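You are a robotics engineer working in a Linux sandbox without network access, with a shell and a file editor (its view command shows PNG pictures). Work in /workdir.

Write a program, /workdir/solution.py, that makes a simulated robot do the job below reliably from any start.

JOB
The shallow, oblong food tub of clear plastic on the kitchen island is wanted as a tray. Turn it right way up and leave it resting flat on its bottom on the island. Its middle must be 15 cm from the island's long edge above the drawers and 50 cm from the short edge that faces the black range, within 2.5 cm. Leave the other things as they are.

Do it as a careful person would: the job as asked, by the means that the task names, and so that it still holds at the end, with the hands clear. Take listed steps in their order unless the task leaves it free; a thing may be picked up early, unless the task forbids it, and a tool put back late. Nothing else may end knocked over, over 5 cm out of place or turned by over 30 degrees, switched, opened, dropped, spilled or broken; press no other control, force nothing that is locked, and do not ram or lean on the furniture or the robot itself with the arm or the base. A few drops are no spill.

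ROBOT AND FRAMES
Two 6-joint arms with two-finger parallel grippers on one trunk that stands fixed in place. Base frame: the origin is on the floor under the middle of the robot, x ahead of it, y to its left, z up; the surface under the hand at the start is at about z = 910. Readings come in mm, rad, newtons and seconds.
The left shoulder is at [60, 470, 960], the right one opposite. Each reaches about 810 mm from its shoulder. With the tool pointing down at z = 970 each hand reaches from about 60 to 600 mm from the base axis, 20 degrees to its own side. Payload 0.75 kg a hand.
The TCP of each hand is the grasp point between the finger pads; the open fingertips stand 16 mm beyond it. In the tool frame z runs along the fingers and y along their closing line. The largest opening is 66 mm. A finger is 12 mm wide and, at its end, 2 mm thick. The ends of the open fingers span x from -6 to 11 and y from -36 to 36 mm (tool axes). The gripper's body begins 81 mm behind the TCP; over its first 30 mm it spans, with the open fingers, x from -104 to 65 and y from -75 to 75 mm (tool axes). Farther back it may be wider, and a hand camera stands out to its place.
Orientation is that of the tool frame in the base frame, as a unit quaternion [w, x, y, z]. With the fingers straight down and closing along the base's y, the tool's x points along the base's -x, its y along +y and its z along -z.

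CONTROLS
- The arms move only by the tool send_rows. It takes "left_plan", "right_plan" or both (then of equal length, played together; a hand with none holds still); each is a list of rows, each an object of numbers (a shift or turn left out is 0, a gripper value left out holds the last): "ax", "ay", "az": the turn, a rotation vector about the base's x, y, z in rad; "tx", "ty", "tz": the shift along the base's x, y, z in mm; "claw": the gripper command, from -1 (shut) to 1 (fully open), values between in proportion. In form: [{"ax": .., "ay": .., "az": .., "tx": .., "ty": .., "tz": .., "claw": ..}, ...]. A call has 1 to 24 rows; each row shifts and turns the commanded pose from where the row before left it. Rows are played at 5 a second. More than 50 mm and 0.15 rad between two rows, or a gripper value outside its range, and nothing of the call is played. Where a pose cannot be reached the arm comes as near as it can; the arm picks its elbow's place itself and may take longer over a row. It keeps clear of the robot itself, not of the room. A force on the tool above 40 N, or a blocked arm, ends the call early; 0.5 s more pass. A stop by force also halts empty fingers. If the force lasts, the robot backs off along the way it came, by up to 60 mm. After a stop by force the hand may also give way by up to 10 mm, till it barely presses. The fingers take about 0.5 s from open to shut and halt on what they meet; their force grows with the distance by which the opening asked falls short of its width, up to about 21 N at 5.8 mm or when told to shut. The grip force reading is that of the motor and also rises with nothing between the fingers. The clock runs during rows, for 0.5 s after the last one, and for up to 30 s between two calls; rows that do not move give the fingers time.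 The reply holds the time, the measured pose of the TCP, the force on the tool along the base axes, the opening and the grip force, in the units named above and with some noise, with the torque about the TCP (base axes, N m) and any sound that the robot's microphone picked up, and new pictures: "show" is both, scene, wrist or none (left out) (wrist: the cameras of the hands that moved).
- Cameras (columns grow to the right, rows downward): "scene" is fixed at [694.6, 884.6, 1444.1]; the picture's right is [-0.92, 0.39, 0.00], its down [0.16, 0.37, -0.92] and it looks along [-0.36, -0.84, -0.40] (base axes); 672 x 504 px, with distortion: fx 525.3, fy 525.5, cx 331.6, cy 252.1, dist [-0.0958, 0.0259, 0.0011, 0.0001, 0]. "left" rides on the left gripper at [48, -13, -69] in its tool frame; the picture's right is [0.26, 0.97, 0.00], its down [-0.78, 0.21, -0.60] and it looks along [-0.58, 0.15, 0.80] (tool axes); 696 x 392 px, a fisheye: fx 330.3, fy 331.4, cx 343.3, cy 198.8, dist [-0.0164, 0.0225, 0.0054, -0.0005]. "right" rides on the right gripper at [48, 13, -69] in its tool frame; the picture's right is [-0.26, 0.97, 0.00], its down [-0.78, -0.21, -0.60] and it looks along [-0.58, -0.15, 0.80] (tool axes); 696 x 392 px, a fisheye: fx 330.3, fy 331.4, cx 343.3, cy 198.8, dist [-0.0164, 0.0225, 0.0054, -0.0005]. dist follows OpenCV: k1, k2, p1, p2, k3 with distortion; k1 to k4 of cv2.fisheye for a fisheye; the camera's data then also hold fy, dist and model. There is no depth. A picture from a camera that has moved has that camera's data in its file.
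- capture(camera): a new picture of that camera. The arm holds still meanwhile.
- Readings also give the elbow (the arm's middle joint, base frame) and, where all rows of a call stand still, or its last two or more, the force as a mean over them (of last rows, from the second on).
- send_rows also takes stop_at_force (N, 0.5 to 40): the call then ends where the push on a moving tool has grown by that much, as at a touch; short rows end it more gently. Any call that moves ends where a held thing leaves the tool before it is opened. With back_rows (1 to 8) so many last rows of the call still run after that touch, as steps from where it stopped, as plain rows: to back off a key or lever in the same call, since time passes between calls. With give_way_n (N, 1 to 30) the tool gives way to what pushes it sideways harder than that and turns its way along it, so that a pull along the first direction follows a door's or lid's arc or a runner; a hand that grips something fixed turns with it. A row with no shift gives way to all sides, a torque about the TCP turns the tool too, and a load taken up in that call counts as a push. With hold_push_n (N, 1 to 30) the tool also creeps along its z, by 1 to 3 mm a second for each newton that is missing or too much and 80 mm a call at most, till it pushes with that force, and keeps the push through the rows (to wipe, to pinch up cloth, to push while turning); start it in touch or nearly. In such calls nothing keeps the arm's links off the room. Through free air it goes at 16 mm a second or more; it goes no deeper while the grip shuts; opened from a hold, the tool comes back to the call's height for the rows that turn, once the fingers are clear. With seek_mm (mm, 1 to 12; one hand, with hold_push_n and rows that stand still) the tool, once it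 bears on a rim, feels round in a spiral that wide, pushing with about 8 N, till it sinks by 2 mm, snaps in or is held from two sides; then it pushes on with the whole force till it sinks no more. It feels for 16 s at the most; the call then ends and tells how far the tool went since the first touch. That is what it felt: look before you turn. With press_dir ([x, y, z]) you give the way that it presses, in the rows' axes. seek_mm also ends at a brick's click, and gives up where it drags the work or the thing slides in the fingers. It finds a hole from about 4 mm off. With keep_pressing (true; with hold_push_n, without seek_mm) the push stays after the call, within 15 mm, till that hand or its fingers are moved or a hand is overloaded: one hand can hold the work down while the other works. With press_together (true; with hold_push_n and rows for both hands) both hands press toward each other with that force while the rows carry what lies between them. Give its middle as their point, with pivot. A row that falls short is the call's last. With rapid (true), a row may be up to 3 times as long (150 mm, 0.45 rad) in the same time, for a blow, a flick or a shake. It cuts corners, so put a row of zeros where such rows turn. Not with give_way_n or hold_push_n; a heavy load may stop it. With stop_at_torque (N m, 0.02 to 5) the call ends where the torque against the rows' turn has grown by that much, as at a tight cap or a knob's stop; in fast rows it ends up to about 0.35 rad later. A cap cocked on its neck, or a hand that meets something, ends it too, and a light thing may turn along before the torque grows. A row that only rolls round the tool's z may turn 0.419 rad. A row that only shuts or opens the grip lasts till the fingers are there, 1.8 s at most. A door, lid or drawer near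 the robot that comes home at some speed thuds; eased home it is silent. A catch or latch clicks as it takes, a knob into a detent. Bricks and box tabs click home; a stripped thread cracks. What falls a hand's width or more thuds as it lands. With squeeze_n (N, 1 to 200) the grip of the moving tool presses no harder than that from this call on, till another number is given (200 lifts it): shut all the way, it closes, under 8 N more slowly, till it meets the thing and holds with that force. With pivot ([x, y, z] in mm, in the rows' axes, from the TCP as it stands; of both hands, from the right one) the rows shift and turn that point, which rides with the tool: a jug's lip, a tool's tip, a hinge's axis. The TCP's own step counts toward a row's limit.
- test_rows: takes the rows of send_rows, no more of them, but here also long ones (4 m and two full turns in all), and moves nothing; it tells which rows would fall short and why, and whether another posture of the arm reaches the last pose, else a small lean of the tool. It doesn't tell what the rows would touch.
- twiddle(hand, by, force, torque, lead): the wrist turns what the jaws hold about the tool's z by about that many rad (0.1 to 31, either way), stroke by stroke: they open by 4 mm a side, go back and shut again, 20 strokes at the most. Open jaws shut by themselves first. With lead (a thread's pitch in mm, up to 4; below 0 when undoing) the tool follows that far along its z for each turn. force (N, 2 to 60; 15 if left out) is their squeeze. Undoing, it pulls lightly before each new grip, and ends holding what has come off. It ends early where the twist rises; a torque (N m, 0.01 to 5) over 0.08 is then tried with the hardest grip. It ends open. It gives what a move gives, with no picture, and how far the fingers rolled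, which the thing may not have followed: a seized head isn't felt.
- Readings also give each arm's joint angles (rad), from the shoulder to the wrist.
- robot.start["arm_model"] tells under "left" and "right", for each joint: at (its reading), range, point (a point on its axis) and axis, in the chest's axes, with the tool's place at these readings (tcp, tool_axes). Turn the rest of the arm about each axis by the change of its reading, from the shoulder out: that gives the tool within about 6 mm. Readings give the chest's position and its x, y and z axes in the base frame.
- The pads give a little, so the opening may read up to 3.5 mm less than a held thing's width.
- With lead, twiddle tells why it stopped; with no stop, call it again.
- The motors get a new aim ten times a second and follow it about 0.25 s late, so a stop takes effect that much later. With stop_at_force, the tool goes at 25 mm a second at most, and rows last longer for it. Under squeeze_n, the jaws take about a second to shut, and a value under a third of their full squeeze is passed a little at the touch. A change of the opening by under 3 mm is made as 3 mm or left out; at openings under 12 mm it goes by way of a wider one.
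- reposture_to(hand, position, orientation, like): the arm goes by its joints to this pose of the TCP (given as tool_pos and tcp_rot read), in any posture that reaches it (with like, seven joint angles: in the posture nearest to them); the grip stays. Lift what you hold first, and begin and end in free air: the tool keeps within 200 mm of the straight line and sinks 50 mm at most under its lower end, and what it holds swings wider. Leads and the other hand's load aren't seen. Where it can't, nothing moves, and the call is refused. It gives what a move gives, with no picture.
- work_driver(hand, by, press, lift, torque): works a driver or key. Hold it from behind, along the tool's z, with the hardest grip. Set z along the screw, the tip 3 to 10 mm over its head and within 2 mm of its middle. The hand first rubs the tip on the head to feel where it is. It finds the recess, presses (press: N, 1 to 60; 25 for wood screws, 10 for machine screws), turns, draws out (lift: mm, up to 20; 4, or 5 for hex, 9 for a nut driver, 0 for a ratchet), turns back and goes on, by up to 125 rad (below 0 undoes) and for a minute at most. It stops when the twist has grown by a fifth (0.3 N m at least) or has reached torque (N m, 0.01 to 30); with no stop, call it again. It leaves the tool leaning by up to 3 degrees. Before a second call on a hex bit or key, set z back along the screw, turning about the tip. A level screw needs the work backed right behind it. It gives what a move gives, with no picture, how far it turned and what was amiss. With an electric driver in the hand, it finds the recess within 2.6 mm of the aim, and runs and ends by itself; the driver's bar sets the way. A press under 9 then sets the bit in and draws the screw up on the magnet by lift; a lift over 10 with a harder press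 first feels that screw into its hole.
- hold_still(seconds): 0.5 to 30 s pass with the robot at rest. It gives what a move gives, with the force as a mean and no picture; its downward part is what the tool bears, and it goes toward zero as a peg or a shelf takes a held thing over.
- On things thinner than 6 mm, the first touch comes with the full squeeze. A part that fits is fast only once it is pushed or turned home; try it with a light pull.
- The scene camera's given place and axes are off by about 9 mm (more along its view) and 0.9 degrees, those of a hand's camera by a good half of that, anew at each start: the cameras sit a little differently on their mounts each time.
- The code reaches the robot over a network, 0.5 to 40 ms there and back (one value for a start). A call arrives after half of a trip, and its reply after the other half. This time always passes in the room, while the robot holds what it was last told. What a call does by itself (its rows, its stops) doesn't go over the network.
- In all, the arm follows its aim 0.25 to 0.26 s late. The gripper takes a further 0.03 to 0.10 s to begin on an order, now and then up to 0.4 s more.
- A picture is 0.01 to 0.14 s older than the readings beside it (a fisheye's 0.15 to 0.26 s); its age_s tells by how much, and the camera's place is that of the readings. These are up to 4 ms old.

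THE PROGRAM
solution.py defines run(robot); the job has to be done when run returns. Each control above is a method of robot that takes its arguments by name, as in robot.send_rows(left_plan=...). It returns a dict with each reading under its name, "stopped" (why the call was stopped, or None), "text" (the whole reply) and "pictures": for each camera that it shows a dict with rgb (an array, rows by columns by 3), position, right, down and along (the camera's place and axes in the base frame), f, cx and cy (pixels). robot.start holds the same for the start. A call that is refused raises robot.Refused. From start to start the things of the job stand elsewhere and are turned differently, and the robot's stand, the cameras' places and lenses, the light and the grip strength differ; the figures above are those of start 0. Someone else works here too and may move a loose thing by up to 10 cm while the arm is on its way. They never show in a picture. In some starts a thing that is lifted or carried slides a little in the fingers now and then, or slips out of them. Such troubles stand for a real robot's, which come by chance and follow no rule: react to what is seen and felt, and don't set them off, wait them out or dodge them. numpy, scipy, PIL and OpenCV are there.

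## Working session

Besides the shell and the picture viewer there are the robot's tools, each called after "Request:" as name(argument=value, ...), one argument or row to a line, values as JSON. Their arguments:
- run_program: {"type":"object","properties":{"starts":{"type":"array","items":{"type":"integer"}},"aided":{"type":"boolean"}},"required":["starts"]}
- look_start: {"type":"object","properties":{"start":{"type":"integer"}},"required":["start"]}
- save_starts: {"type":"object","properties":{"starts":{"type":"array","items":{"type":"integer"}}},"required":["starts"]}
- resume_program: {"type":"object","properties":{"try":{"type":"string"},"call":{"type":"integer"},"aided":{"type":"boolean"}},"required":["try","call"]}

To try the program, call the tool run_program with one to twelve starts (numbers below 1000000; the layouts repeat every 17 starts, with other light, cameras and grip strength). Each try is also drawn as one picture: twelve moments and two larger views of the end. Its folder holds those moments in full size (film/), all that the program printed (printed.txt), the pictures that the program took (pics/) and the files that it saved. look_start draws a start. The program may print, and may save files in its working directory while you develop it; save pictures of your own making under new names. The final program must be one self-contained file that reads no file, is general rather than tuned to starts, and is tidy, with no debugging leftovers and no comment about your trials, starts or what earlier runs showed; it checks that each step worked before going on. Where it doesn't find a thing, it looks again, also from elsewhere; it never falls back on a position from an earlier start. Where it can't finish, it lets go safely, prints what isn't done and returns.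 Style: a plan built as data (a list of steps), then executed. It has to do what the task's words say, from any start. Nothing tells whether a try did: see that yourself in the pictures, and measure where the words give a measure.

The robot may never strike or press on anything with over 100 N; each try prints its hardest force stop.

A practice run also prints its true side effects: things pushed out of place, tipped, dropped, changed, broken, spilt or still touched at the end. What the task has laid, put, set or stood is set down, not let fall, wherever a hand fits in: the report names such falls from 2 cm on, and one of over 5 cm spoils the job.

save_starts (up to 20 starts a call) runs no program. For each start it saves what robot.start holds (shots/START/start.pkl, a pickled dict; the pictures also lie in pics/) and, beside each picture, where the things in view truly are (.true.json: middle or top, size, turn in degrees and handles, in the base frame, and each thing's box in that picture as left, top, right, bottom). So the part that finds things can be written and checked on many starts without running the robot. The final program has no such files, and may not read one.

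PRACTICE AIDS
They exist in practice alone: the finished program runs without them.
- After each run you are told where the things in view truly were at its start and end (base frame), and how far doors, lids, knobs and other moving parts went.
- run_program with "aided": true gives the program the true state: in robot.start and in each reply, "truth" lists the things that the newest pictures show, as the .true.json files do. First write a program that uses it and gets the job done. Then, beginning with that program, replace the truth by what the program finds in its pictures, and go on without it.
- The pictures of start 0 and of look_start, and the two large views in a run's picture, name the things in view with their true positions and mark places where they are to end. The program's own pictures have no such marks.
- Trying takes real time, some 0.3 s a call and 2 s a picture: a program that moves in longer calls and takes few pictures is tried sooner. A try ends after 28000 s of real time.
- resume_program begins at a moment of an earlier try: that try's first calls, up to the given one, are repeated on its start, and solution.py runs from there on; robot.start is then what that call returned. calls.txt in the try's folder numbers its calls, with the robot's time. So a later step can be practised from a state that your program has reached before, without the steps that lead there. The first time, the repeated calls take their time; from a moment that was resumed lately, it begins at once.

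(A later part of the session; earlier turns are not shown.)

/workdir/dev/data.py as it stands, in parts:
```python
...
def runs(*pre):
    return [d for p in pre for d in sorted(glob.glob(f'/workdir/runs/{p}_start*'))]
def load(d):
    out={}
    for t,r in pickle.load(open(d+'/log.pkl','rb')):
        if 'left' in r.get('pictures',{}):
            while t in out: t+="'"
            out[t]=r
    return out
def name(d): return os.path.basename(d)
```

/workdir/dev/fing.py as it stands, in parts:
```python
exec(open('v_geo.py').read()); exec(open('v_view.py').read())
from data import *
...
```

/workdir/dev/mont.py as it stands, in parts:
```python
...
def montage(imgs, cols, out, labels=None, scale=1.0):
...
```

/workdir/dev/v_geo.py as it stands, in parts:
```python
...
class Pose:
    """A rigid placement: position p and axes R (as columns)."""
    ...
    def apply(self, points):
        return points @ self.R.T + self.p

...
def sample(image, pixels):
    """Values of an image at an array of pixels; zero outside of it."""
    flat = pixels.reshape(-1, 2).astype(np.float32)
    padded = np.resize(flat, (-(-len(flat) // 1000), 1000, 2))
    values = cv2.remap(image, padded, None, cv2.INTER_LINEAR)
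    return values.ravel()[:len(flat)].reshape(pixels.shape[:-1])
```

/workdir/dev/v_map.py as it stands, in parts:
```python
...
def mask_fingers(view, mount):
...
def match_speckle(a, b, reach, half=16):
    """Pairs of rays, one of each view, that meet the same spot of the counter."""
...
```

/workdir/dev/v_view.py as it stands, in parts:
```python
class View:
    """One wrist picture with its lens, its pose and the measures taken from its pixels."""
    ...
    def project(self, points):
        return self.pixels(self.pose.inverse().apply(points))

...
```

```bash
cd /workdir/dev; cat v_isl.py v_tub.py t5.py data.py
```

```text
def bare(view, pixels):
    """1 where the pixels have the counter's colour, 0 where they are paler."""
    return np.clip((view.counter + 0.22 - sample(view.pale, pixels)) / 0.12, 0, 1)


def edge_support(views, points, inward, width):
    """How much like the rim of the counter each row of points looks, from 0 to 1."""
    support, seen = 0, 0
    for view in views:
        outer, inner, deep = (view.project(points + inward * d) for d in (-width, width, width + 14))
        shown = sample(view.open, outer) * sample(view.open, deep)
        step = np.tanh((sample(view.pale, outer) - sample(view.pale, inner)) / 0.2)
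        support = support + (shown * step * bare(view, deep)).sum(-1)
        seen = seen + shown.sum(-1)
    return support / (seen + 10)


def find_island(views):
    """The island's near left corner, with x pointing into the top, and the support of both edges."""
    corner, yaw = np.array([300.0, 450.0, TOP]), 0.0
    for yaws, reach, step, width in ((grid((0, 0.3, 0.015)), 200, 4, 7), (grid((0, 0.016, 0.002)), 10, 0.5, 3)):
        offsets = grid((0, reach, step))
        found = []
        for tried in yaw + yaws[:, 0]:
            x, y, _ = turn(UP * tried).T
            near = corner + offsets[:, None] * x - np.linspace(30, 750, 60)[:, None] * y
            left = corner + offsets[:, None] * y + np.linspace(20, 420, 40)[:, None] * x
            a, b = edge_support(views, near, x, width), edge_support(views, left, -y, width)
            found.append((a.max() + b.max(), min(a.max(), b.max()), tried,
                          corner + offsets[a.argmax()] * x + offsets[b.argmax()] * y))
        _, support, yaw, corner = max(found, key=lambda f: f[0])
    return Pose(corner, turn(UP * yaw)), support
CORNER_RADIUS = 13.0


def tub_edges():
    """Points on the tub's edges: place, direction, normals of the two faces, and length stood for."""
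    angles = np.radians([q + a for q in (0, 90, 180, 270) for a in (15, 45, 75)])
    radial = np.column_stack([np.cos(angles), np.sin(angles), 0 * angles])
    ring = np.sign(radial) * (HALF - CORNER_RADIUS) + radial * CORNER_RADIUS * 1.03
    pieces = np.roll(ring, -1, 0) - ring
    normals = np.cross(unit(pieces), UP)
    edges = []
    for k, (start, piece) in enumerate(zip(ring, pieces)):
        length = np.linalg.norm(piece)
        count = int(np.ceil(length / 16))
        for share, side in itertools.product((np.arange(count) + 0.5) / count, (-1, 1)):
            edges.append((start + piece * share + side * HALF * UP, unit(piece), normals[k], side * UP,
                          length / count))
        edges += [(start + z * UP, UP, normals[k - 1], normals[k], 20) for z in (-10, 10)]
    return [np.array(column, np.float32) for column in zip(*edges)]


EDGES = tub_edges()
RESTS = {"flat": np.eye(3), "on a long side": turn(-X * np.pi / 2), "on an end": turn(Y * np.pi / 2)}


def outline_support(views, axes, centres, width):
    """How well the pictures show a pale tub with these axes at each of the centres, up to 1."""
    points, along, first, second = (part @ axes.T.astype(np.float32) for part in EDGES[:4])
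    support, seen, whole = np.zeros((3, len(centres)))
    for view in views:
        sight = (centres - view.pose.p).astype(np.float32)[:, None] + points
        k, e = np.nonzero((sight * first).sum(-1) * (sight * second).sum(-1) < 0)
        sight = sight[k, e]
        out = np.cross(along[e], sight)
        length = EDGES[4][e] * np.linalg.norm(out, axis=-1) / (sight ** 2).sum(-1)
        out = unit(out) * np.sign((out * (first + second)[e]).sum(-1, keepdims=True))
        out *= np.maximum(width, np.linalg.norm(sight, axis=-1, keepdims=True) * 1.5 / view.focal[0])
        outer, inner = (view.pixels((sight + side * out) @ view.pose.R) for side in (1, -1))
        shown = sample(view.open, outer) * sample(view.open, inner)
        step = np.tanh((sample(view.pale, inner) - sample(view.pale, outer)) / 0.25) - 0.3 * bare(view, inner)
        for total, values in ((support, shown * step), (seen, shown), (whole, 1)):
            total += np.bincount(k, length * values, len(centres))
    return support / np.maximum(0.8 * seen + 0.2 * whole, 1e-6)


Fit = namedtuple("Fit", "support rest yaw centre")


def best_fit(views, rest, yaws, places, width):
    centres = np.column_stack([places, np.full(len(places), TOP + np.abs(RESTS[rest][2]) @ HALF)])
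    support = np.array([outline_support(views, turn(UP * yaw) @ RESTS[rest], centres, width) for yaw in yaws])
    return [Fit(support[:, k].max(), rest, yaws[support[:, k].argmax()], centres[k])
            for k in np.argsort(-support.max(0))]


def refine_fit(views, fit, stages=((12, 4, 0.15, 0.05), (4.5, 1.5, 0.045, 0.015), (1.5, 0.5, 0.015, 0.005))):
    for reach, step, yaw_reach, yaw_step in stages:
        places = grid((fit.centre[0], reach, step), (fit.centre[1], reach, step))
        fit = best_fit(views, fit.rest, grid((fit.yaw, yaw_reach, yaw_step))[:, 0], places, max(step, 1.5))[0]
    return fit


def search_tub(views, places):
    """The best fitting way for the tub to rest at about one of the places."""
    fits = []
    for rest, axes in RESTS.items():
        centres = np.column_stack([places, np.full(len(places), TOP + np.abs(axes[2]) @ HALF)])
        shown = np.array([sample(v.open, v.project(centres)) for v in views])
        empty = np.array([bare(v, v.project(centres)) for v in views])
        likely = (shown.max(0) > 0.5) & ((shown * empty).max(0) < 0.5)
        if not likely.any():
            continue
        peaks = []
        for fit in best_fit(views, rest, np.arange(0, np.pi, np.pi / 16), places[likely], 9):
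            if all(np.linalg.norm(fit.centre - other.centre) > 40 for other in peaks):
                peaks.append(fit)
            if len(peaks) == 3:
                break
        fits += [refine_fit(views, fit) for fit in peaks]
    return sorted(fits, key=lambda fit: -fit.support)


def opening_side(views, tub):
    """Above 0 if the tub opens along its z, below if the other way: one layer is less pale than two."""
    spots = grid((0, 75, 5), (0, 45, 5), (0, 0, 1))
    weighted, weight = 0, 1e-6
    for view in views:
        eye = tub.inverse().apply(view.pose.p)
        paleness = []
        for side in (1, -1):
            points = spots + side * HALF * UP
            sight = points - eye
            through_other = points - sight * (2 * side * HALF[2] / (sight[:, 2:] + 1e-6))
            pixels = view.project(tub.apply(points))
            only = (np.abs(through_other[:, :2]) > HALF[:2] + 4).any(1) & (sample(view.open, pixels) > 0.9)
            paleness.append(sample(view.pale, pixels[only]))
        count = min(map(len, paleness))
        if count >= 8:
            weighted += count * (np.median(paleness[1]) - np.median(paleness[0]))
            weight += count
    return weighted / weight
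for f in('v_geo','v_view','v_map','v_isl','v_tub'): exec(open(f+'.py').read())
from data import *; from mont import *
import time,pickle
def adjust(V,links):
    base=[v.tool@mount for v in V]
    def poses(x): return [b.moved(e[:3],e[3:]) for b,e in zip(base,x.reshape(-1,6))]
    def res(x):
        P=poses(x); e=x.reshape(-1,6)
        return np.concatenate([(e[:,:3]/6).ravel(),(e[:,3:]/0.06).ravel()]+[speckle_misfit(P[i],P[j],*r) for (i,j),r in links.items()])
    s=least_squares(res,np.zeros(6*len(V)),loss='soft_l1',x_scale=np.tile([1,1,1,.003,.003,.003],len(V)))
    for v,p in zip(V,poses(s.x)): v.pose=p
    return np.sqrt(np.mean(s.fun[6*len(V):]**2))
OUT={}
for d in runs('005','006','007'):
    L=load(d); tags=('v1','v2','v3','v4','v5','v9'); V=[View(L[t],'left') for t in tags]
    mount,sc=fit_mount(V[:2]); m=mask_fingers(V[0],mount)
    for v in V:
        v.open=m; v.pose=v.tool@mount
    prs=[(0,1),(0,2),(2,3),(3,4),(1,5),(1,2)]
    for reach in(40,5):
        links={(i,j):match_speckle(V[i],V[j],reach) for i,j in prs}; rms=adjust(V,links)
    for k,v in enumerate(V):
        rays=np.vstack([r[ij.index(k)] for ij,r in links.items() if k in ij]); v.counter=np.median(sample(blur(v.pale,4),v.pixels(rays)))
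    t0=time.time(); isl,sup=find_island(V[:2]); t1=time.time()
    c=np.array(L['start']['truth'][0]['centre']); T=[t for t in L['v9']['truth'] if 'tub' in t['name']][0]
    places=grid((560,300,10),(0,450,10))
    fits=search_tub(V[:2],places); t2=time.time(); f=fits[0]
    g=refine_fit(V[2:4],f); e=search_tub(V[5:],places)
    rel=lambda f:isl.inverse().apply(f.centre)[:2]
    tub=lambda f:Pose(f.centre,turn(UP*f.yaw)@RESTS[f.rest])
    print(name(d)[4:],f'{rms:.2f} isl',(isl.p-c-[-357,270,-55])[:2].round(),f'{np.degrees(np.arctan2(isl.R[1,0],isl.R[0,0])):.1f} {sup:.2f}|',f.rest[:9],f'{f.support:.2f} {fits[1].support:.2f}',(rel(f)-[357,-270]).round(),f'{opening_side(V[:2],tub(f)):.2f}|{g.support:.2f}',(rel(g)-[357,-270]).round(),f'{opening_side(V[2:4],tub(g)):.2f}|',
      e[0].rest[:9],f'{e[0].support:.2f} {e[1].support:.2f}',(rel(e[0])-(T['centre']-c)[:2]-[357,-270]).round(),f'{opening_side(V[5:],tub(e[0])):.2f}',f'{t2-t1:.1f}s')
    OUT[name(d)]=dict(tags=tags,cam=[(v.pose.p,v.pose.R) for v in V],tool=[(v.tool.p,v.tool.R) for v in V],mount=(mount.p,mount.R),isl=(isl.p,isl.R),tub=g.centre,tubyaw=g.yaw,true=c)
pickle.dump(OUT,open('poses.pkl','wb'))
import pickle,glob,os
import numpy as np
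def runs(*pre):
    return [d for p in pre for d in sorted(glob.glob(f'/workdir/runs/{p}_start*'))]
def load(d):
    out={}
    for t,r in pickle.load(open(d+'/log.pkl','rb')):
        if 'left' in r.get('pictures',{}):
            while t in out: t+="'"
            out[t]=r
    return out
def name(d): return os.path.basename(d)
```

```bash
cd /workdir/dev; cat base.py arm1.py e3.py; cat fake.py
```

```text
import pickle
import numpy as np
import cv2
from scipy.spatial.transform import Rotation as Rot
from scipy.optimize import least_squares

def unit(v):
    v=np.asarray(v,float); return v/np.linalg.norm(v)
def rot(v): return Rot.from_rotvec(np.asarray(v,float)).as_matrix()
def rotvec(R): return Rot.from_matrix(R).as_rotvec()
def q2R(q): return Rot.from_quat([q[1],q[2],q[3],q[0]]).as_matrix()
def R2q(R):
    q=Rot.from_matrix(R).as_quat(); return [float(q[3]),float(q[0]),float(q[1]),float(q[2])]
def frame(z,y):
    z=unit(z); y=np.asarray(y,float); y=unit(y-z*(y@z)); return np.column_stack([np.cross(y,z),y,z])
J=[0,1,3,4,5,6]
class Kin:
    def __init__(s,start,hand):
        m=start['arm_model'][hand]
        c=np.array(start['chest position'])
        s.at=np.array(m['at'])[J]; s.rng=np.array(m['range'])[J]
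        s.pt=np.array(m['point'])[J]+c; s.ax=np.array([unit(a) for a in np.array(m['axis'])[J]])
        s.p0=np.array(m['tcp'])+c; s.R0=Rot.from_matrix(np.array(m['tool_axes']).T).as_matrix()
    def fk(s,q,full=False):
        R=np.eye(3); t=np.zeros(3); pts=[]; axs=[]
        for k in range(6):
            pts.append(R@s.pt[k]+t); axs.append(R@s.ax[k])
            Rk=cv2.Rodrigues(s.ax[k]*(q[k]-s.at[k]))[0]
            t=R@(s.pt[k]-Rk@s.pt[k])+t; R=R@Rk
        if full: return R@s.p0+t,R@s.R0,np.array(pts),np.array(axs)
        return R@s.p0+t,R@s.R0
    def ik(s,p,R,q0,n=60):
        q=np.array(q0,float)
        for _ in range(n):
            pp,RR,pts,axs=s.fk(q,True)
            e=np.r_[p-pp,200*cv2.Rodrigues(R@RR.T)[0].ravel()]
            if np.abs(e).max()<0.05: break
            Jm=np.vstack([np.cross(axs,pp-pts).T,200*axs.T])
            dq=np.linalg.solve(Jm.T@Jm+25*np.eye(6),Jm.T@e)
            q=np.clip(q+dq*min(1,0.4/np.abs(dq).max()),s.rng[:,0],s.rng[:,1])
        return q,np.linalg.norm(e)
CAM={'left':(np.array([48,-13,-69.]),np.array([[0.26,0.97,0],[-0.78,0.21,-0.6],[-0.58,0.15,0.8]])),
     'right':(np.array([48,13,-69.]),np.array([[-0.26,0.97,0],[-0.78,-0.21,-0.6],[-0.58,-0.15,0.8]]))}
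TOP=910.0
HALF=np.array([85.,55.,20.])
UP=np.array([0,0,1.])
TOOL0=np.array([[0,0,1.],[0,1,0],[-1,0,0]])
def rx(a): return rot([a,0,0])
def ry(a): return rot([0,a,0])
def rz(a): return rot([0,0,a])
HULL=np.array([[x,y,16] for x in(-6,11) for y in(-36,36)]+[[x,y,z] for x in(-25,25) for y in(-75,75) for z in(-81,-115)]
   +[[x,y,z] for x,z in((-104,-88),(-118,-125),(-80,-145),(65,-69),(65,-100)) for y in(-25,25)]+[[x,y,-200] for x in(-35,35) for y in(-40,40)],float)
class Arm:
    def __init__(s,robot,hand,log):
        s.r=robot; s.h=hand; s.log=log
        m=robot.start['arm_model'][hand]; pt=np.array(m['point'])
        s.S=pt[1]+robot.start['chest position']
        s.L=[np.linalg.norm(pt[3]-pt[1]),np.linalg.norm(pt[5]-pt[3]),np.linalg.norm(np.array(m['tcp'])-pt[5])]
        s.lo=np.array([-1.5,0.25,0.3,-2.8,0.35,-2.85]); s.hi=np.array([1.5,2.6,2.6,2.8,2.15,2.85])
        if robot.start.get('pictures'):
            s.take(robot.start); s.cp,s.cR=s.p.copy(),s.R.copy(); s.ap,s.aR=s.cp,s.cR
    def take(s,r):
        s.last=r; s.p=np.array(r[s.h+'_tool_pos']); s.R=q2R(r[s.h+'_tcp_rot'])
    def ik(s,p,R,check=True):
        a,b,c=s.L; d=p-c*R[:,2]-s.S; D=np.linalg.norm(d)
        cb=(D*D-a*a-b*b)/(2*a*b)
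        if cb>1 and check: return None
        bend=np.arccos(min(cb,1)); az=np.arctan2(d[1],d[0])
        el=np.arcsin(d[2]/D)+np.arctan2(b*np.sin(bend),a+b*np.cos(bend))
        M=(rz(az)@ry(bend-el)).T@R@TOOL0.T
        q=np.array([az,el,bend,np.arctan2(M[1,0],-M[2,0]),np.arccos(np.clip(M[0,0],-1,1)),np.arctan2(M[0,1],M[0,2])])
        return q if not check or ((q>=s.lo)&(q<=s.hi)).all() else None
    def fk(s,q):
        a,b,c=s.L; U=rz(q[0])@ry(-q[1]); F=U@ry(q[2]); R=F@rx(q[3])@ry(q[4])@rx(q[5])@TOOL0
        return s.S+a*U[:,0]+b*F[:,0]+c*R[:,2],R
    def play(s,poses,claw=None,tag='',**kw):
        rows=[]; p,R=s.ap,s.aR
        for pp,RR in poses:
            d=pp-p; a=rotvec(RR@R.T)
            row=dict(tx=d[0],ty=d[1],tz=d[2],ax=a[0],ay=a[1],az=a[2])
            if claw is not None: row['claw']=claw
            rows.append({k:float(v) for k,v in row.items()}); p,R=pp,RR
        show=kw.pop('show','none')
        for i in range(0,len(rows),24):
            r=s.r.send_rows(**{s.h+'_plan':rows[i:i+24]},show=show if i+24>=len(rows) else 'none',**kw)
            s.take(r)
            extra=[l for l in r['text'].split('\n') if not l.startswith(('left_','right_','chest','t:','left joints','right joints','stops so'))]
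            if r['stopped'] or extra: print('STOP',r['stopped'],extra)
            if r['stopped'] or 'out of reach' in r['text']:
                p,R=s.p,s.R; break
        s.ap,s.aR=p,R
        T=tubtruth(r)
        print(f"{tag:7s} t {r['t']:.1f}",'aim',p.round(0),'err',(s.p-p).round(1),np.degrees(rotvec(s.R@R.T)).round(1),'F',r[s.h+'_wrist_force'],'gap',r[s.h+'_finger_gap'],r[s.h+'_grip_force'],(T['centre'],T['yaw'],T['tilt'],T['foot_top_z'][0]) if T else '')
        s.log.append((tag,r))
        return r
    def line(s,p,R=None,step=35,ang=0.12,hold=1,**kw):
        p=np.array(p,float); R=s.aR if R is None else R
        a=rotvec(R@s.aR.T); n=int(max(1,np.ceil(np.linalg.norm(p-s.ap)/step),np.ceil(np.linalg.norm(a)/ang)))
        return s.play([(s.ap+(p-s.ap)*k/n,rot(a*k/n)@s.aR) for k in range(1,n+1)]+[(p,R)]*hold,**kw)
    def joint(s,p,R,step=35,ang=0.12,hold=1,**kw):
        q0=s.ik(s.ap,s.aR,False); q1=s.ik(np.array(p,float),R,False)
        for n in range(1,200):
            ps=[s.fk(q0+(q1-q0)*k/n) for k in range(n+1)]
            if all(np.linalg.norm(a[0]-b[0])<step and np.linalg.norm(rotvec(a[1]@b[1].T))<ang for a,b in zip(ps,ps[1:])): break
        print('   q',q1.round(2),'low',round(min((p+HULL@R.T)[:,2].min() for p,R in ps)-TOP))
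        return s.play(ps[1:]+[ps[-1]]*hold,**kw)
    def settle(s,p,R,**kw):
        return s.line(s.ap+(p-s.p),R@s.R.T@s.aR,hold=1,**kw)
def look_pose(hand,eye,target,down):
    al=unit(np.array(target,float)-eye); d=np.array(down,float); d=unit(d-al*(d@al)); r=np.cross(d,al)
    C=Rot.from_matrix(CAM[hand][1].T).as_matrix()
    R=np.column_stack([r,d,al])@C.T
    return np.array(eye,float)-R@CAM[hand][0],R
def save(log,name='log.pkl'):
    pickle.dump([(t,dict(r)) for t,r in log],open(name,'wb'))
def tubtruth(r):
    for t in r.get('truth',[]):
        if 'tub' in t['name']: return t
def tubpose(T):
    return np.array(T['centre']),rz(np.radians(T['yaw']))@rx(-np.radians(T['tilt']))
def grip(n,lean,s,off,depth=10):
    n=np.array(n,float); t=np.cross(UP,n)
    return n*(HALF-1)+t*off+UP*(20-depth),frame(-UP*np.cos(lean)+t*np.sin(lean),s*n)
CORN=np.array([[x,y,z] for x in(-1,1) for y in(-1,1) for z in(-1,1)])*HALF
def carry(a,c,Rt,gp,gR,goal,yaw,n=26,clear=40):
    y0=np.arctan2(Rt[1,0],Rt[0,0]); dy=(yaw-y0+np.pi)%(2*np.pi)-np.pi
    out=[]
    for k in np.linspace(0,1,n+1)[1:]:
        R=rz(y0+dy*k)@rx(-np.pi/2*(1-min(1,k*1.3)))
        w=gp-200*gR[:,2]; p=(c+Rt@w)*(1-k)+(goal+rz(yaw)@w)*k-R@w; p[2]=TOP+clear-(CORN@R.T)[:,2].min()
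        out.append((p+R@gp,R@gR))
    return out
def run(robot):
    log=[('start',robot.start)]; a=Arm(robot,'left',log)
    c,Rt=tubpose(tubtruth(robot.start)); goal=np.array([c[0]-207,c[1]-230,910])
    V1=look_pose('left',np.array([315,290,1265.]),[495,200,910],[1,0,0])
    V2=look_pose('left',np.array([320,130,1215.]),[470,30,910],[1,0.1,0])
    try:
        a.joint(*V2,tag='v2',show='wrist',hold=2)
        r=a.joint(*V1,tag='v1',show='wrist',hold=2)
        c,Rt=tubpose(tubtruth(r))
        gp,gR=grip([1,0,0],np.radians(45),-1,-5)
        g,R=c+Rt@gp,Rt@gR; z=R[:,2]
        print('grip',g.round(),z.round(2),R[:,0].round(2),a.ik(g,R,False).round(2))
        r=a.joint(g+Rt[:,2]*100-Rt[:,0]*70+[0,0,150],R,tag='v3',show='wrist',hold=2)
        c,Rt=tubpose(tubtruth(r)); g,R=c+Rt@gp,Rt@gR
        r=a.line(g+Rt[:,2]*65+[0,0,70],R,tag='v4',show='wrist',hold=2)
        c,Rt=tubpose(tubtruth(r)); g,R=c+Rt@gp,Rt@gR
        pre=g+Rt[:,2]*42+[0,0,12]
        a.line(pre,R,tag='pre',hold=1)
        r=a.settle(pre,R,tag='v5',show='wrist')
        r=a.line(a.ap+g-pre,step=10,tag='in',show='wrist',hold=2)
        print('   miss',(a.p-g).round(1))
        r=a.line(a.ap,claw=-1,tag='shut',show='both',hold=4)
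        best=None
        for yaw in np.radians(np.arange(0,360,10)):
            q=a.ik(goal+[0,0,60]+rz(yaw)@gp,rz(yaw)@gR)
            if q is not None and (best is None or q[2]>best[0]): best=(q[2],yaw)
        print('place',best)
        off=Rt[:,2]*50
        a.line(g+off+[0,0,40],R,step=12,tag='lift',hold=0)
        path=carry(a,c+off,Rt,gp,gR,goal,best[1])
        qs=np.array([a.ik(*x,False) for x in path]); print(qs.min(0).round(2),qs.max(0).round(2),np.abs(np.diff(qs,axis=0)).max(0).round(2))
        r=a.play(path[:12],tag='turn1',show='both')
        if r['stopped']: return
        r=a.play(path[12:],tag='turn2',show='both')
        if r['stopped']: return
        tp,tR=goal+[0,0,20]+rz(best[1])@gp,rz(best[1])@gR
        a.line(tp+[0,0,22],step=8,tag='down',hold=1)
        a.settle(tp+[0,0,18],tR,tag='settle')
        a.line(a.ap+[0,0,-20],step=4,tag='down',show='both',hold=2)
        print('   miss',(a.p-tp).round(1))
        a.line(a.ap,claw=-0.2,tag='open',show='wrist',hold=3)
        a.line(a.ap-tR[:,2]*20+[0,0,70],step=15,tag='up',show='wrist',hold=2)
        a.line(a.ap-tR[:,2]*40+[0,0,80],claw=1,tag='up',show='wrist',hold=2)
        a.joint(*V2,tag='v9',show='both',hold=2)
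    finally:
        save(log)
import sys,json,pickle
exec(open('../solution.py').read())
class Fake:
    def __init__(s,i):
        s.start=pickle.load(open(f'../shots/{i}/start.pkl','rb')); s.start['truth']=json.load(open(f'../shots/{i}/pics/000_scene.true.json'))['things']
        s.p=np.array(s.start['left_tool_pos']); s.R=q2R(s.start['left_tcp_rot'])
    def send_rows(s,left_plan,**k):
        for r in left_plan:
            d=np.array([r['tx'],r['ty'],r['tz']]); w=np.array([r['ax'],r['ay'],r['az']])
            if np.linalg.norm(d)>50 or np.linalg.norm(w)>.15: print('TOO LONG',d,w)
            s.p=s.p+d; s.R=rot(w)@s.R
        o=dict(s.start); o['left_tool_pos']=s.p; o['left_tcp_rot']=R2q(s.R); return o
def save(*a): pass
run(Fake(int(sys.argv[1])))
```

```bash
cd /workdir/dev; python3 - <<'E'
s=open('v_geo.py').read()
s=s.replace("padded = np.resize(flat, (-(-len(flat) // 1000), 1000, 2))","padded = np.resize(flat, (len(flat) // 1000 + 1, 1000, 2))")
open('v_geo.py','w').write(s)
E
time python3 t5.py; cat mont.py showlog.py vis.py
```

```text
start0 0.20 isl [17. -2.] -1.5 0.51| on a long 0.64 0.48 [-13.   5.] 0.06|0.74 [-12.   4.] 0.07| flat 0.81 0.42 [-10.   2.] 0.02 1.8s
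start13 0.27 isl [9. 3.] -0.4 0.51| on a long 0.60 0.43 [-9.  0.] 0.04|0.87 [-8.  1.] 0.04| on a long 0.48 0.41 [-18.  31.] -0.08 2.7s
start7 0.22 isl [8. 4.] 0.6 0.49| on a long 0.68 0.39 [-10.   1.] 0.05|0.91 [-10.   2.] 0.06| flat 0.84 0.38 [-11.  -1.] 0.00 2.6s
start1 0.17 isl [15. -1.] -0.7 0.48| on a long 0.61 0.39 [-11.   3.] 0.03|0.84 [-11.   3.] 0.06| flat 0.86 0.37 [-10.  -1.] 0.03 2.2s
start10 0.19 isl [ 9. -7.] -1.1 0.61| on a long 0.59 0.43 [-11.   3.] 0.06|0.82 [-11.   4.] 0.05| flat 0.84 0.52 [-10.   1.] 0.08 2.3s
start11 0.22 isl [-0. -6.] 1.7 0.54| on a long 0.67 0.42 [-10.   1.] 0.05|0.90 [-9.  1.] 0.04| flat 0.82 0.49 [-11.  -3.] 0.06 2.5s
start12 0.18 isl [  6. -10.] -0.3 0.48| on a long 0.71 0.46 [-12.   3.] 0.04|0.81 [-12.   3.] 0.04| flat 0.83 0.46 [-11.   1.] -0.00 1.7s
start14 0.20 isl [21.  5.] -2.0 0.43| on a long 0.76 0.51 [-11.   2.] 0.05|0.85 [-10.   3.] 0.01| flat 0.88 0.49 [-10.  -0.] 0.11 2.3s
start2 0.19 isl [ -2. -10.] 0.8 0.50| on a long 0.64 0.43 [-10.   2.] 0.06|0.86 [-9.  2.] 0.06| flat 0.83 0.46 [-9. -2.] 0.04 2.1s
start3 0.24 isl [12. -7.] -0.5 0.47| on a long 0.70 0.50 [-12.   4.] 0.06|0.82 [-12.   3.] 0.05| flat 0.88 0.52 [-10.   0.] 0.00 2.1s
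start4 0.15 isl [24.  7.] -1.9 0.50| on a long 0.64 0.43 [-12.   4.] 0.06|0.77 [-12.   3.] 0.06| flat 0.82 0.42 [-10.  -0.] 0.03 1.9s
start5 0.20 isl [  6. -12.] 0.2 0.50| on a long 0.68 0.40 [-13.   4.] -0.03|0.78 [-13.   4.] -0.00| flat 0.82 0.49 [-10.   1.] 0.04 2.1s
start6 0.26 isl [11. -0.] 0.2 0.44| on a long 0.66 0.46 [-11.   3.] 0.06|0.85 [-10.   3.] 0.05| flat 0.88 0.50 [-8. -2.] 0.14 2.3s
start8 0.22 isl [25. -1.] -2.0 0.48| on a long 0.71 0.49 [-15.   6.] 0.05|0.82 [-14.   5.] 0.06| flat 0.88 0.39 [-12.   3.] 0.00 2.1s
start9 0.20 isl [ 4. -6.] 0.2 0.46| on a long 0.59 0.36 [-9.  3.] 0.09|0.84 [-9.  3.] 0.11| flat 0.76 0.33 [-8. -1.] 0.00 1.9s
start101 0.22 isl [ 9. -6.] -0.8 0.35| on a long 0.69 0.41 [-12.   3.] -0.04|0.86 [-11.   3.] 0.03| flat 0.81 0.46 [-10.  -0.] 0.01 1.5s
start1010 0.17 isl [7. 4.] 0.7 0.42| on a long 0.73 0.41 [-9.  1.] 0.04|0.91 [-9.  1.] 0.06| flat 0.86 0.36 [-10.  -2.] 0.00 2.2s
start15 0.20 isl [12.  1.] -0.3 0.56| on a long 0.64 0.42 [-11.   2.] 0.08|0.86 [-11.   3.] 0.05| flat 0.87 0.58 [-10.  -0.] 0.09 3.1s
start16 0.19 isl [10. -5.] -0.9 0.54| on a long 0.58 0.41 [-11.   3.] 0.09|0.84 [-11.   2.] 0.10| flat 0.85 0.45 [-10.  -1.] 0.06 2.3s
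start202 0.16 isl [12.  2.] -0.3 0.58| on a long 0.45 0.38 [-9. -0.] 0.10|0.80 [-9.  2.] 0.08| flat 0.76 0.43 [-9. -2.] 0.10 2.6s
start303 0.18 isl [24.  6.] -2.3 0.30| on a long 0.72 0.46 [-12.   4.] 0.03|0.82 [-11.   4.] 0.03| flat 0.86 0.42 [-10.   1.] 0.00 1.6s
start404 0.25 isl [8. 2.] -0.1 0.55| on a long 0.60 0.42 [-8.  1.] 0.06|0.82 [-8.  1.] 0.06| on an end 0.51 0.42 [-166.  240.] -0.14 2.0s
start505 0.22 isl [  7. -11.] -0.3 0.47| on a long 0.69 0.47 [-14.   3.] 0.05|0.80 [-13.   3.] 0.05| flat 0.85 0.41 [-11.   2.] 0.01 2.1s
start606 0.21 isl [ 1. -5.] 1.3 0.56| on a long 0.65 0.42 [-9.  1.] 0.07|0.90 [-9.  2.] 0.07| flat 0.86 0.47 [-10.  -3.] 0.05 2.4s
start707 0.22 isl [ 9. -7.] -1.1 0.53| on a long 0.64 0.47 [-11.   3.] 0.07|0.79 [-11.   3.] 0.04| flat 0.75 0.55 [-11.   0.] 0.08 1.8s
start808 0.20 isl [ 5. -3.] -0.1 0.45| on a long 0.61 0.38 [-8.  2.] 0.08|0.85 [-8.  2.] 0.11| flat 0.78 0.23 [-8. -1.] 0.00 1.8s
start909 0.20 isl [25.  0.] -2.2 0.46| on a long 0.59 0.42 [-13.   6.] 0.06|0.75 [-13.   4.] 0.06| flat 0.79 0.40 [-9.  2.] 0.05 1.7s
import sys, cv2, numpy as np
def montage(imgs, cols, out, labels=None, scale=1.0):
    ims=[cv2.imread(i) if isinstance(i,str) else i.copy() for i in imgs]
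    if scale!=1: ims=[cv2.resize(i,None,fx=scale,fy=scale,interpolation=cv2.INTER_AREA if scale<1 else cv2.INTER_CUBIC) for i in ims]
    h=max(i.shape[0] for i in ims); w=max(i.shape[1] for i in ims)
    rows=(len(ims)+cols-1)//cols
    M=np.zeros((rows*h,cols*w,3),np.uint8)
    for k,i in enumerate(ims):
        if i.ndim==2: i=cv2.cvtColor(i,cv2.COLOR_GRAY2BGR)
        if labels: cv2.putText(i,str(labels[k]),(5,20),0,0.6,(0,255,255),2)
        r,c=divmod(k,cols); M[r*h:r*h+i.shape[0],c*w:c*w+i.shape[1]]=i
    cv2.imwrite(out,M)
import sys,pickle
from mont import *
def pics(run,cam='left'):
    return [(t,r['pictures'][cam],r) for t,r in pickle.load(open(f'../runs/{run}/log.pkl','rb')) if cam in r.get('pictures',{})]
if __name__=='__main__':
    P=pics(sys.argv[1],sys.argv[2]); idx=[int(a) for a in sys.argv[3:]] or range(len(P))
    montage([np.ascontiguousarray(P[i][1]['rgb'][:,:,::-1]) for i in idx],3,'m.png',[f'{i} {P[i][0]}' for i in idx],scale=0.85)
import json, numpy as np, cv2, pickle
from scipy.spatial.transform import Rotation as Rot
def load(png):
    j=json.load(open(png[:-4]+'.json')); p={k:(np.array(v) if isinstance(v,list) else v) for k,v in j.items()}
    p['rgb']=cv2.imread(png)[:,:,::-1].copy(); return p
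def proj(p,P):
    C=np.array([p['right'],p['down'],p['along']]); X=(np.atleast_2d(P)-p['position'])@C.T; d=p['dist']
    if p['model']=='fisheye':
        r=np.hypot(X[:,0],X[:,1]); th=np.arctan2(r,X[:,2]); t2=th*th
        s=th*(1+t2*(d[0]+t2*(d[1]+t2*(d[2]+t2*d[3]))))/np.maximum(r,1e-9); x,y=X[:,0]*s,X[:,1]*s; ok=th<1.3
    else:
        x,y=X[:,0]/X[:,2],X[:,1]/X[:,2]; r2=x*x+y*y; k=1+r2*(d[0]+r2*(d[1]+r2*d[4])); ok=(X[:,2]>0)&(r2<1.2)
        x,y=x*k+2*d[2]*x*y+d[3]*(r2+2*x*x),y*k+d[2]*(r2+2*y*y)+2*d[3]*x*y
    return np.c_[p['f']*x+p['cx'],p['fy']*y+p['cy']],ok
def line(im,p,a,b,col=(0,255,0),n=60):
    uv,ok=proj(p,np.linspace(a,b,n))
    for u in uv[ok]: cv2.circle(im,(int(round(u[0]*8)),int(round(u[1]*8))),4,col,-1,cv2.LINE_AA,3)
def box(im,p,c,R,size=(170,110,40),col=(0,255,0),n=15):
    h=np.array(size)/2
    for k in range(3):
        for s in (-1,1):
            for t in (-1,1):
                a=np.roll([-1,s,t],k)*h; b=np.roll([1,s,t],k)*h
                line(im,p,c+R@a,c+R@b,col,n)
real	2m21.577s
user	2m32.055s
sys	0m4.095s
```

```bash
cd /workdir/dev; python3 - <<'E'
import json
for i in (0,1):
    j=json.load(open(f'../shots/{i}/pics/000_scene.true.json'))
    print(json.dumps(j)[:2500])
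E
ls ../runs | head -50; ls ../runs/005_start0 ../runs/005_start0/*/ | head -60
```

```text
{"time_s": 0.0, "things": [{"name": "clear food tub", "centre": [617.0, 200.0, 965.0], "size": [170.0, 110.0, 40.0], "yaw": 89.0, "tilt": 90, "foot_top_z": [910.0, 1020.0], "box": [188, 307, 239, 425]}, {"name": "island far edge", "top": [395.0, -140.0, 910.0], "size": [1160.0, 240.0], "yaw": 90.0}, {"name": "sugar bowl", "centre": [656.0, -300.0, 944.0], "size": [145.0, 95.0, 68.0], "yaw": 165.0, "tilt": 0, "foot_top_z": [910.0, 978.0], "box": [123, 235, 185, 275]}]}
{"time_s": 0.0, "things": [{"name": "clear food tub", "centre": [617.0, 200.0, 965.0], "size": [170.0, 110.0, 40.0], "yaw": 89.0, "tilt": 90, "foot_top_z": [910.0, 1020.0], "box": [428, 209, 454, 258]}, {"name": "island far edge", "top": [395.0, -140.0, 910.0], "size": [1160.0, 240.0], "yaw": 90.0}]}
002_start13
003_start0
004_start0
004_start7
005_start0
005_start13
005_start7
006_start1
006_start10
006_start11
006_start12
006_start14
006_start2
006_start3
006_start4
006_start5
006_start6
006_start8
006_start9
007_start101
007_start1010
007_start15
007_start16
007_start202
007_start303
007_start404
007_start505
007_start606
007_start707
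007_start808
007_start909
../runs/005_start0:
calls.txt
film
film.png
log.pkl
pics
printed.txt
solution.py

../runs/005_start0/film/:
00_0s.png
01_6s.png
02_11s.png
03_17s.png
04_21s.png
05_25s.png
06_25s.png
07_29s.png
08_33s.png
09_39s.png
10_42s.png
11_42s.png

../runs/005_start0/pics/:
000_left.json
000_left.png
000_right.json
000_right.png
000_scene.json
000_scene.png
001_left.json
001_left.png
002_left.json
002_left.png
006_left.json
006_left.png
007_left.json
007_left.png
009_left.json
009_left.png
011_left.json
011_left.png
012_left.json
012_left.png
012_scene.json
012_scene.png
014_left.json
014_left.png
014_scene.json
014_scene.png
015_left.json
015_left.png
015_scene.json
015_scene.png
018_left.json
018_left.png
018_scene.json
018_scene.png
019_left.json
019_left.png
```

View /workdir/start0/pics/000_scene.png

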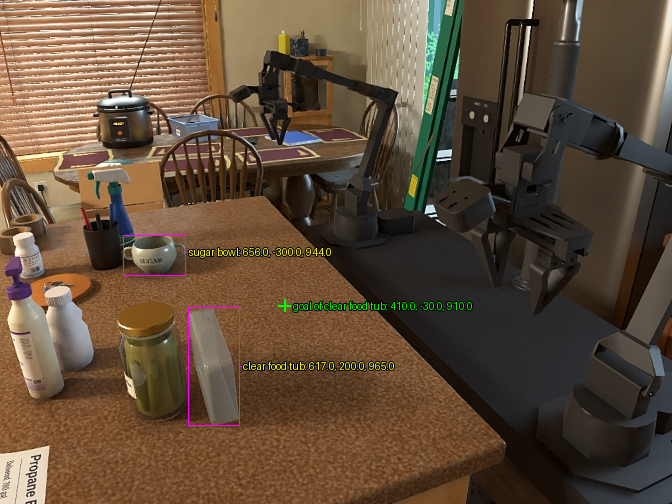

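```bash
cd /workdir/dev; cat > t6.py <<'E'
for f in('v_geo','v_view','v_map','v_isl','v_tub'): exec(open(f+'.py').read())
from data import *; from mont import *
O=pickle.load(open('poses.pkl','rb'))
ims=[]
for d in runs('005','006','007')[:3]:
    L=load(d); o=O[name(d)]
    for k in (0,1):
        v=View(L[o['tags'][k]],'left'); v.pose=Pose(*o['cam'][k])
        im=np.ascontiguousarray(L[o['tags'][k]]['pictures']['left']['rgb'][:,:,::-1]); im=cv2.resize(im,None,fx=1.4,fy=1.4,interpolation=cv2.INTER_CUBIC)
        isl=Pose(*o['isl'])
        for dx,col in((0,(0,255,0)),(-10,(0,0,255))):
            for u in v.project(isl.apply(np.array([[dx,-y,0] for y in range(0,800,25)]))): cv2.circle(im,(int(u[0]*1.4),int(u[1]*1.4)),1,col,-1)
        for u in v.project(isl.apply(np.array([[x,0,0] for x in range(0,500,25)]))): cv2.circle(im,(int(u[0]*1.4),int(u[1]*1.4)),1,(0,255,0),-1)
        ims.append(im)
montage(ims,2,'m.png')
E
python3 t6.py
```

```text
(no output)
```

View /workdir/dev/m.png

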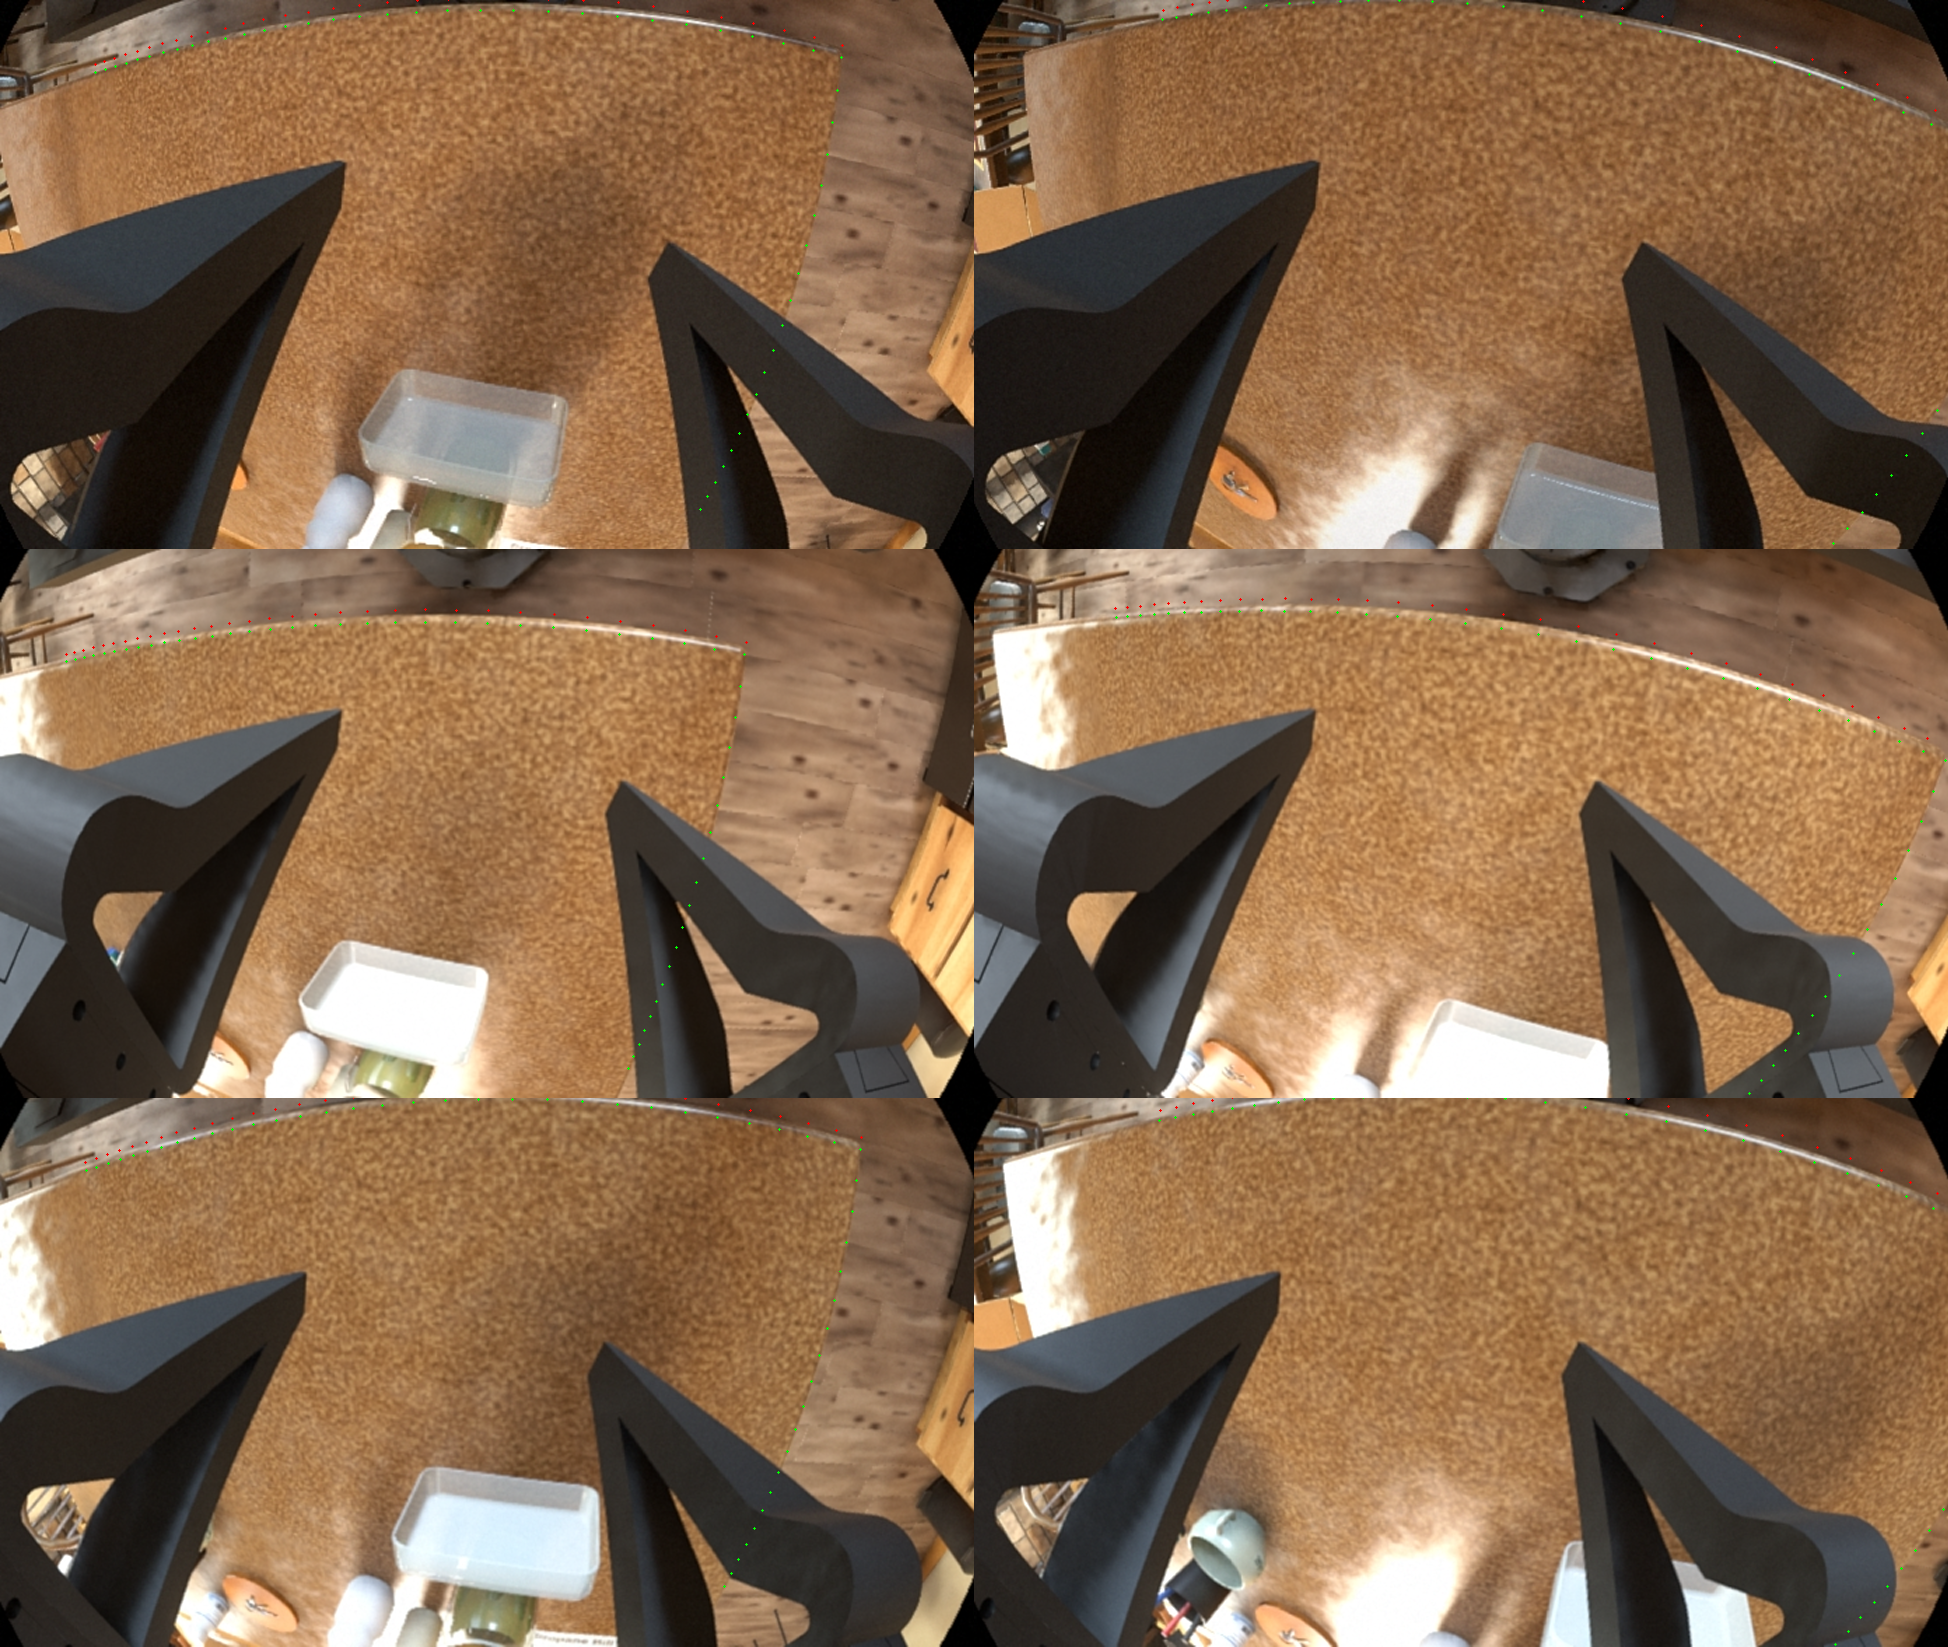

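```bash
cd /workdir/dev; cat > t7.py <<'E'
# cache the speckle links and readings for model comparisons
for f in('v_geo','v_view','v_map','v_isl','v_tub'): exec(open(f+'.py').read())
from data import *
O=pickle.load(open('poses.pkl','rb')); C={}
for d in runs('005','006','007'):
    L=load(d); o=O[name(d)]; V=[View(L[t],'left') for t in o['tags']]
    mount=Pose(*o['mount']); m=mask_fingers(V[0],mount)
    for v,c in zip(V,o['cam']): v.open=m; v.pose=Pose(*c)
    links={(i,j):match_speckle(V[i],V[j],5) for i,j in [(0,1),(0,2),(2,3),(3,4),(1,5),(1,2),(0,3),(0,4)]}
    log=pickle.load(open(d+'/log.pkl','rb'))
    slim=[(t,{k:v for k,v in r.items() if k!='pictures'}) for t,r in log]
    C[name(d)]=dict(links=links,log=slim)
    print(name(d),[len(r[0]) for r in links.values()])
pickle.dump(C,open('links.pkl','wb'))
print([t for t,r in slim]); print(slim[0][1]['arm_model']['left'])
E
time python3 t7.py
```

```text
005_start0 [134, 108, 42, 32, 247, 64, 47, 24]
005_start13 [146, 87, 35, 39, 201, 52, 49, 24]
005_start7 [165, 94, 54, 39, 251, 68, 23, 14]
006_start1 [140, 114, 43, 29, 234, 52, 38, 19]
006_start10 [148, 84, 38, 30, 262, 68, 47, 23]
006_start11 [157, 102, 52, 37, 243, 60, 41, 17]
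006_start12 [141, 104, 32, 23, 239, 61, 33, 17]
006_start14 [123, 91, 31, 25, 219, 60, 43, 19]
006_start2 [130, 113, 40, 26, 243, 50, 34, 17]
006_start3 [144, 108, 39, 27, 239, 52, 34, 13]
006_start4 [130, 107, 39, 32, 235, 49, 41, 28]
006_start5 [128, 105, 27, 21, 211, 64, 37, 21]
006_start6 [125, 99, 34, 27, 208, 32, 41, 20]
006_start8 [141, 95, 37, 29, 223, 61, 34, 17]
006_start9 [149, 99, 44, 31, 261, 43, 21, 8]
007_start101 [154, 98, 37, 25, 234, 63, 37, 17]
007_start1010 [154, 99, 48, 38, 250, 52, 27, 13]
007_start15 [139, 93, 36, 31, 217, 61, 47, 26]
007_start16 [159, 102, 41, 33, 285, 51, 42, 19]
007_start202 [142, 106, 38, 27, 245, 54, 47, 21]
007_start303 [134, 104, 42, 26, 210, 60, 45, 20]
007_start404 [129, 86, 30, 32, 200, 75, 46, 25]
007_start505 [156, 109, 35, 20, 237, 60, 32, 16]
007_start606 [155, 102, 53, 40, 250, 61, 40, 19]
007_start707 [140, 89, 25, 21, 239, 67, 37, 18]
007_start808 [144, 102, 48, 30, 256, 50, 18, 7]
007_start909 [122, 103, 33, 26, 255, 55, 42, 20]
['start', 'v2', 'v1', 'v3', 'v4', 'pre', 'v5', 'in', 'shut', 'lift', 'turn1', 'turn2', 'down', 'settle', 'down', 'open', 'up', 'up', 'v9']
{'at': [-0.0014, -0.33842, 0.0, 1.58458, 0.0007, 1.89944, -0.00384], 'range': [[-3.05433, 3.05433], [-1.81514, 1.22173], [0.0, 0.0], [0.03491, 3.10669], [-3.05433, 3.05433], [-1.8326, 2.19911], [-3.05433, 3.05433]], 'point': [[60.0, 470.0, -48.0], [60.0, 470.0, 0.0], [60.0, 470.0, 0.0], [16.6, 469.9, 302.8], [206.1, 470.2, 366.5], [300.9, 470.3, 398.4], [300.5, 470.3, 293.7]], 'axis': [[0.0, 0.0, -1.0], [-0.0014, 1.0, 0.0], [0.0, 0.0, 0.0], [-0.0014, 1.0, 0.0], [-0.9478, -0.0014, -0.3189], [-0.0012, 1.0, -0.0006], [0.0041, 0.0006, 1.0]], 'slides': [False, False, False, False, False, False, False], 'tcp': [300.2, 470.2, 198.7], 'tool_axes': [[-1.0, 0.0018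, 0.0033], [0.0018, 1.0, -0.0006], [-0.0033, -0.0006, -1.0]]}
real	0m27.572s
user	0m25.510s
sys	0m3.154s
```

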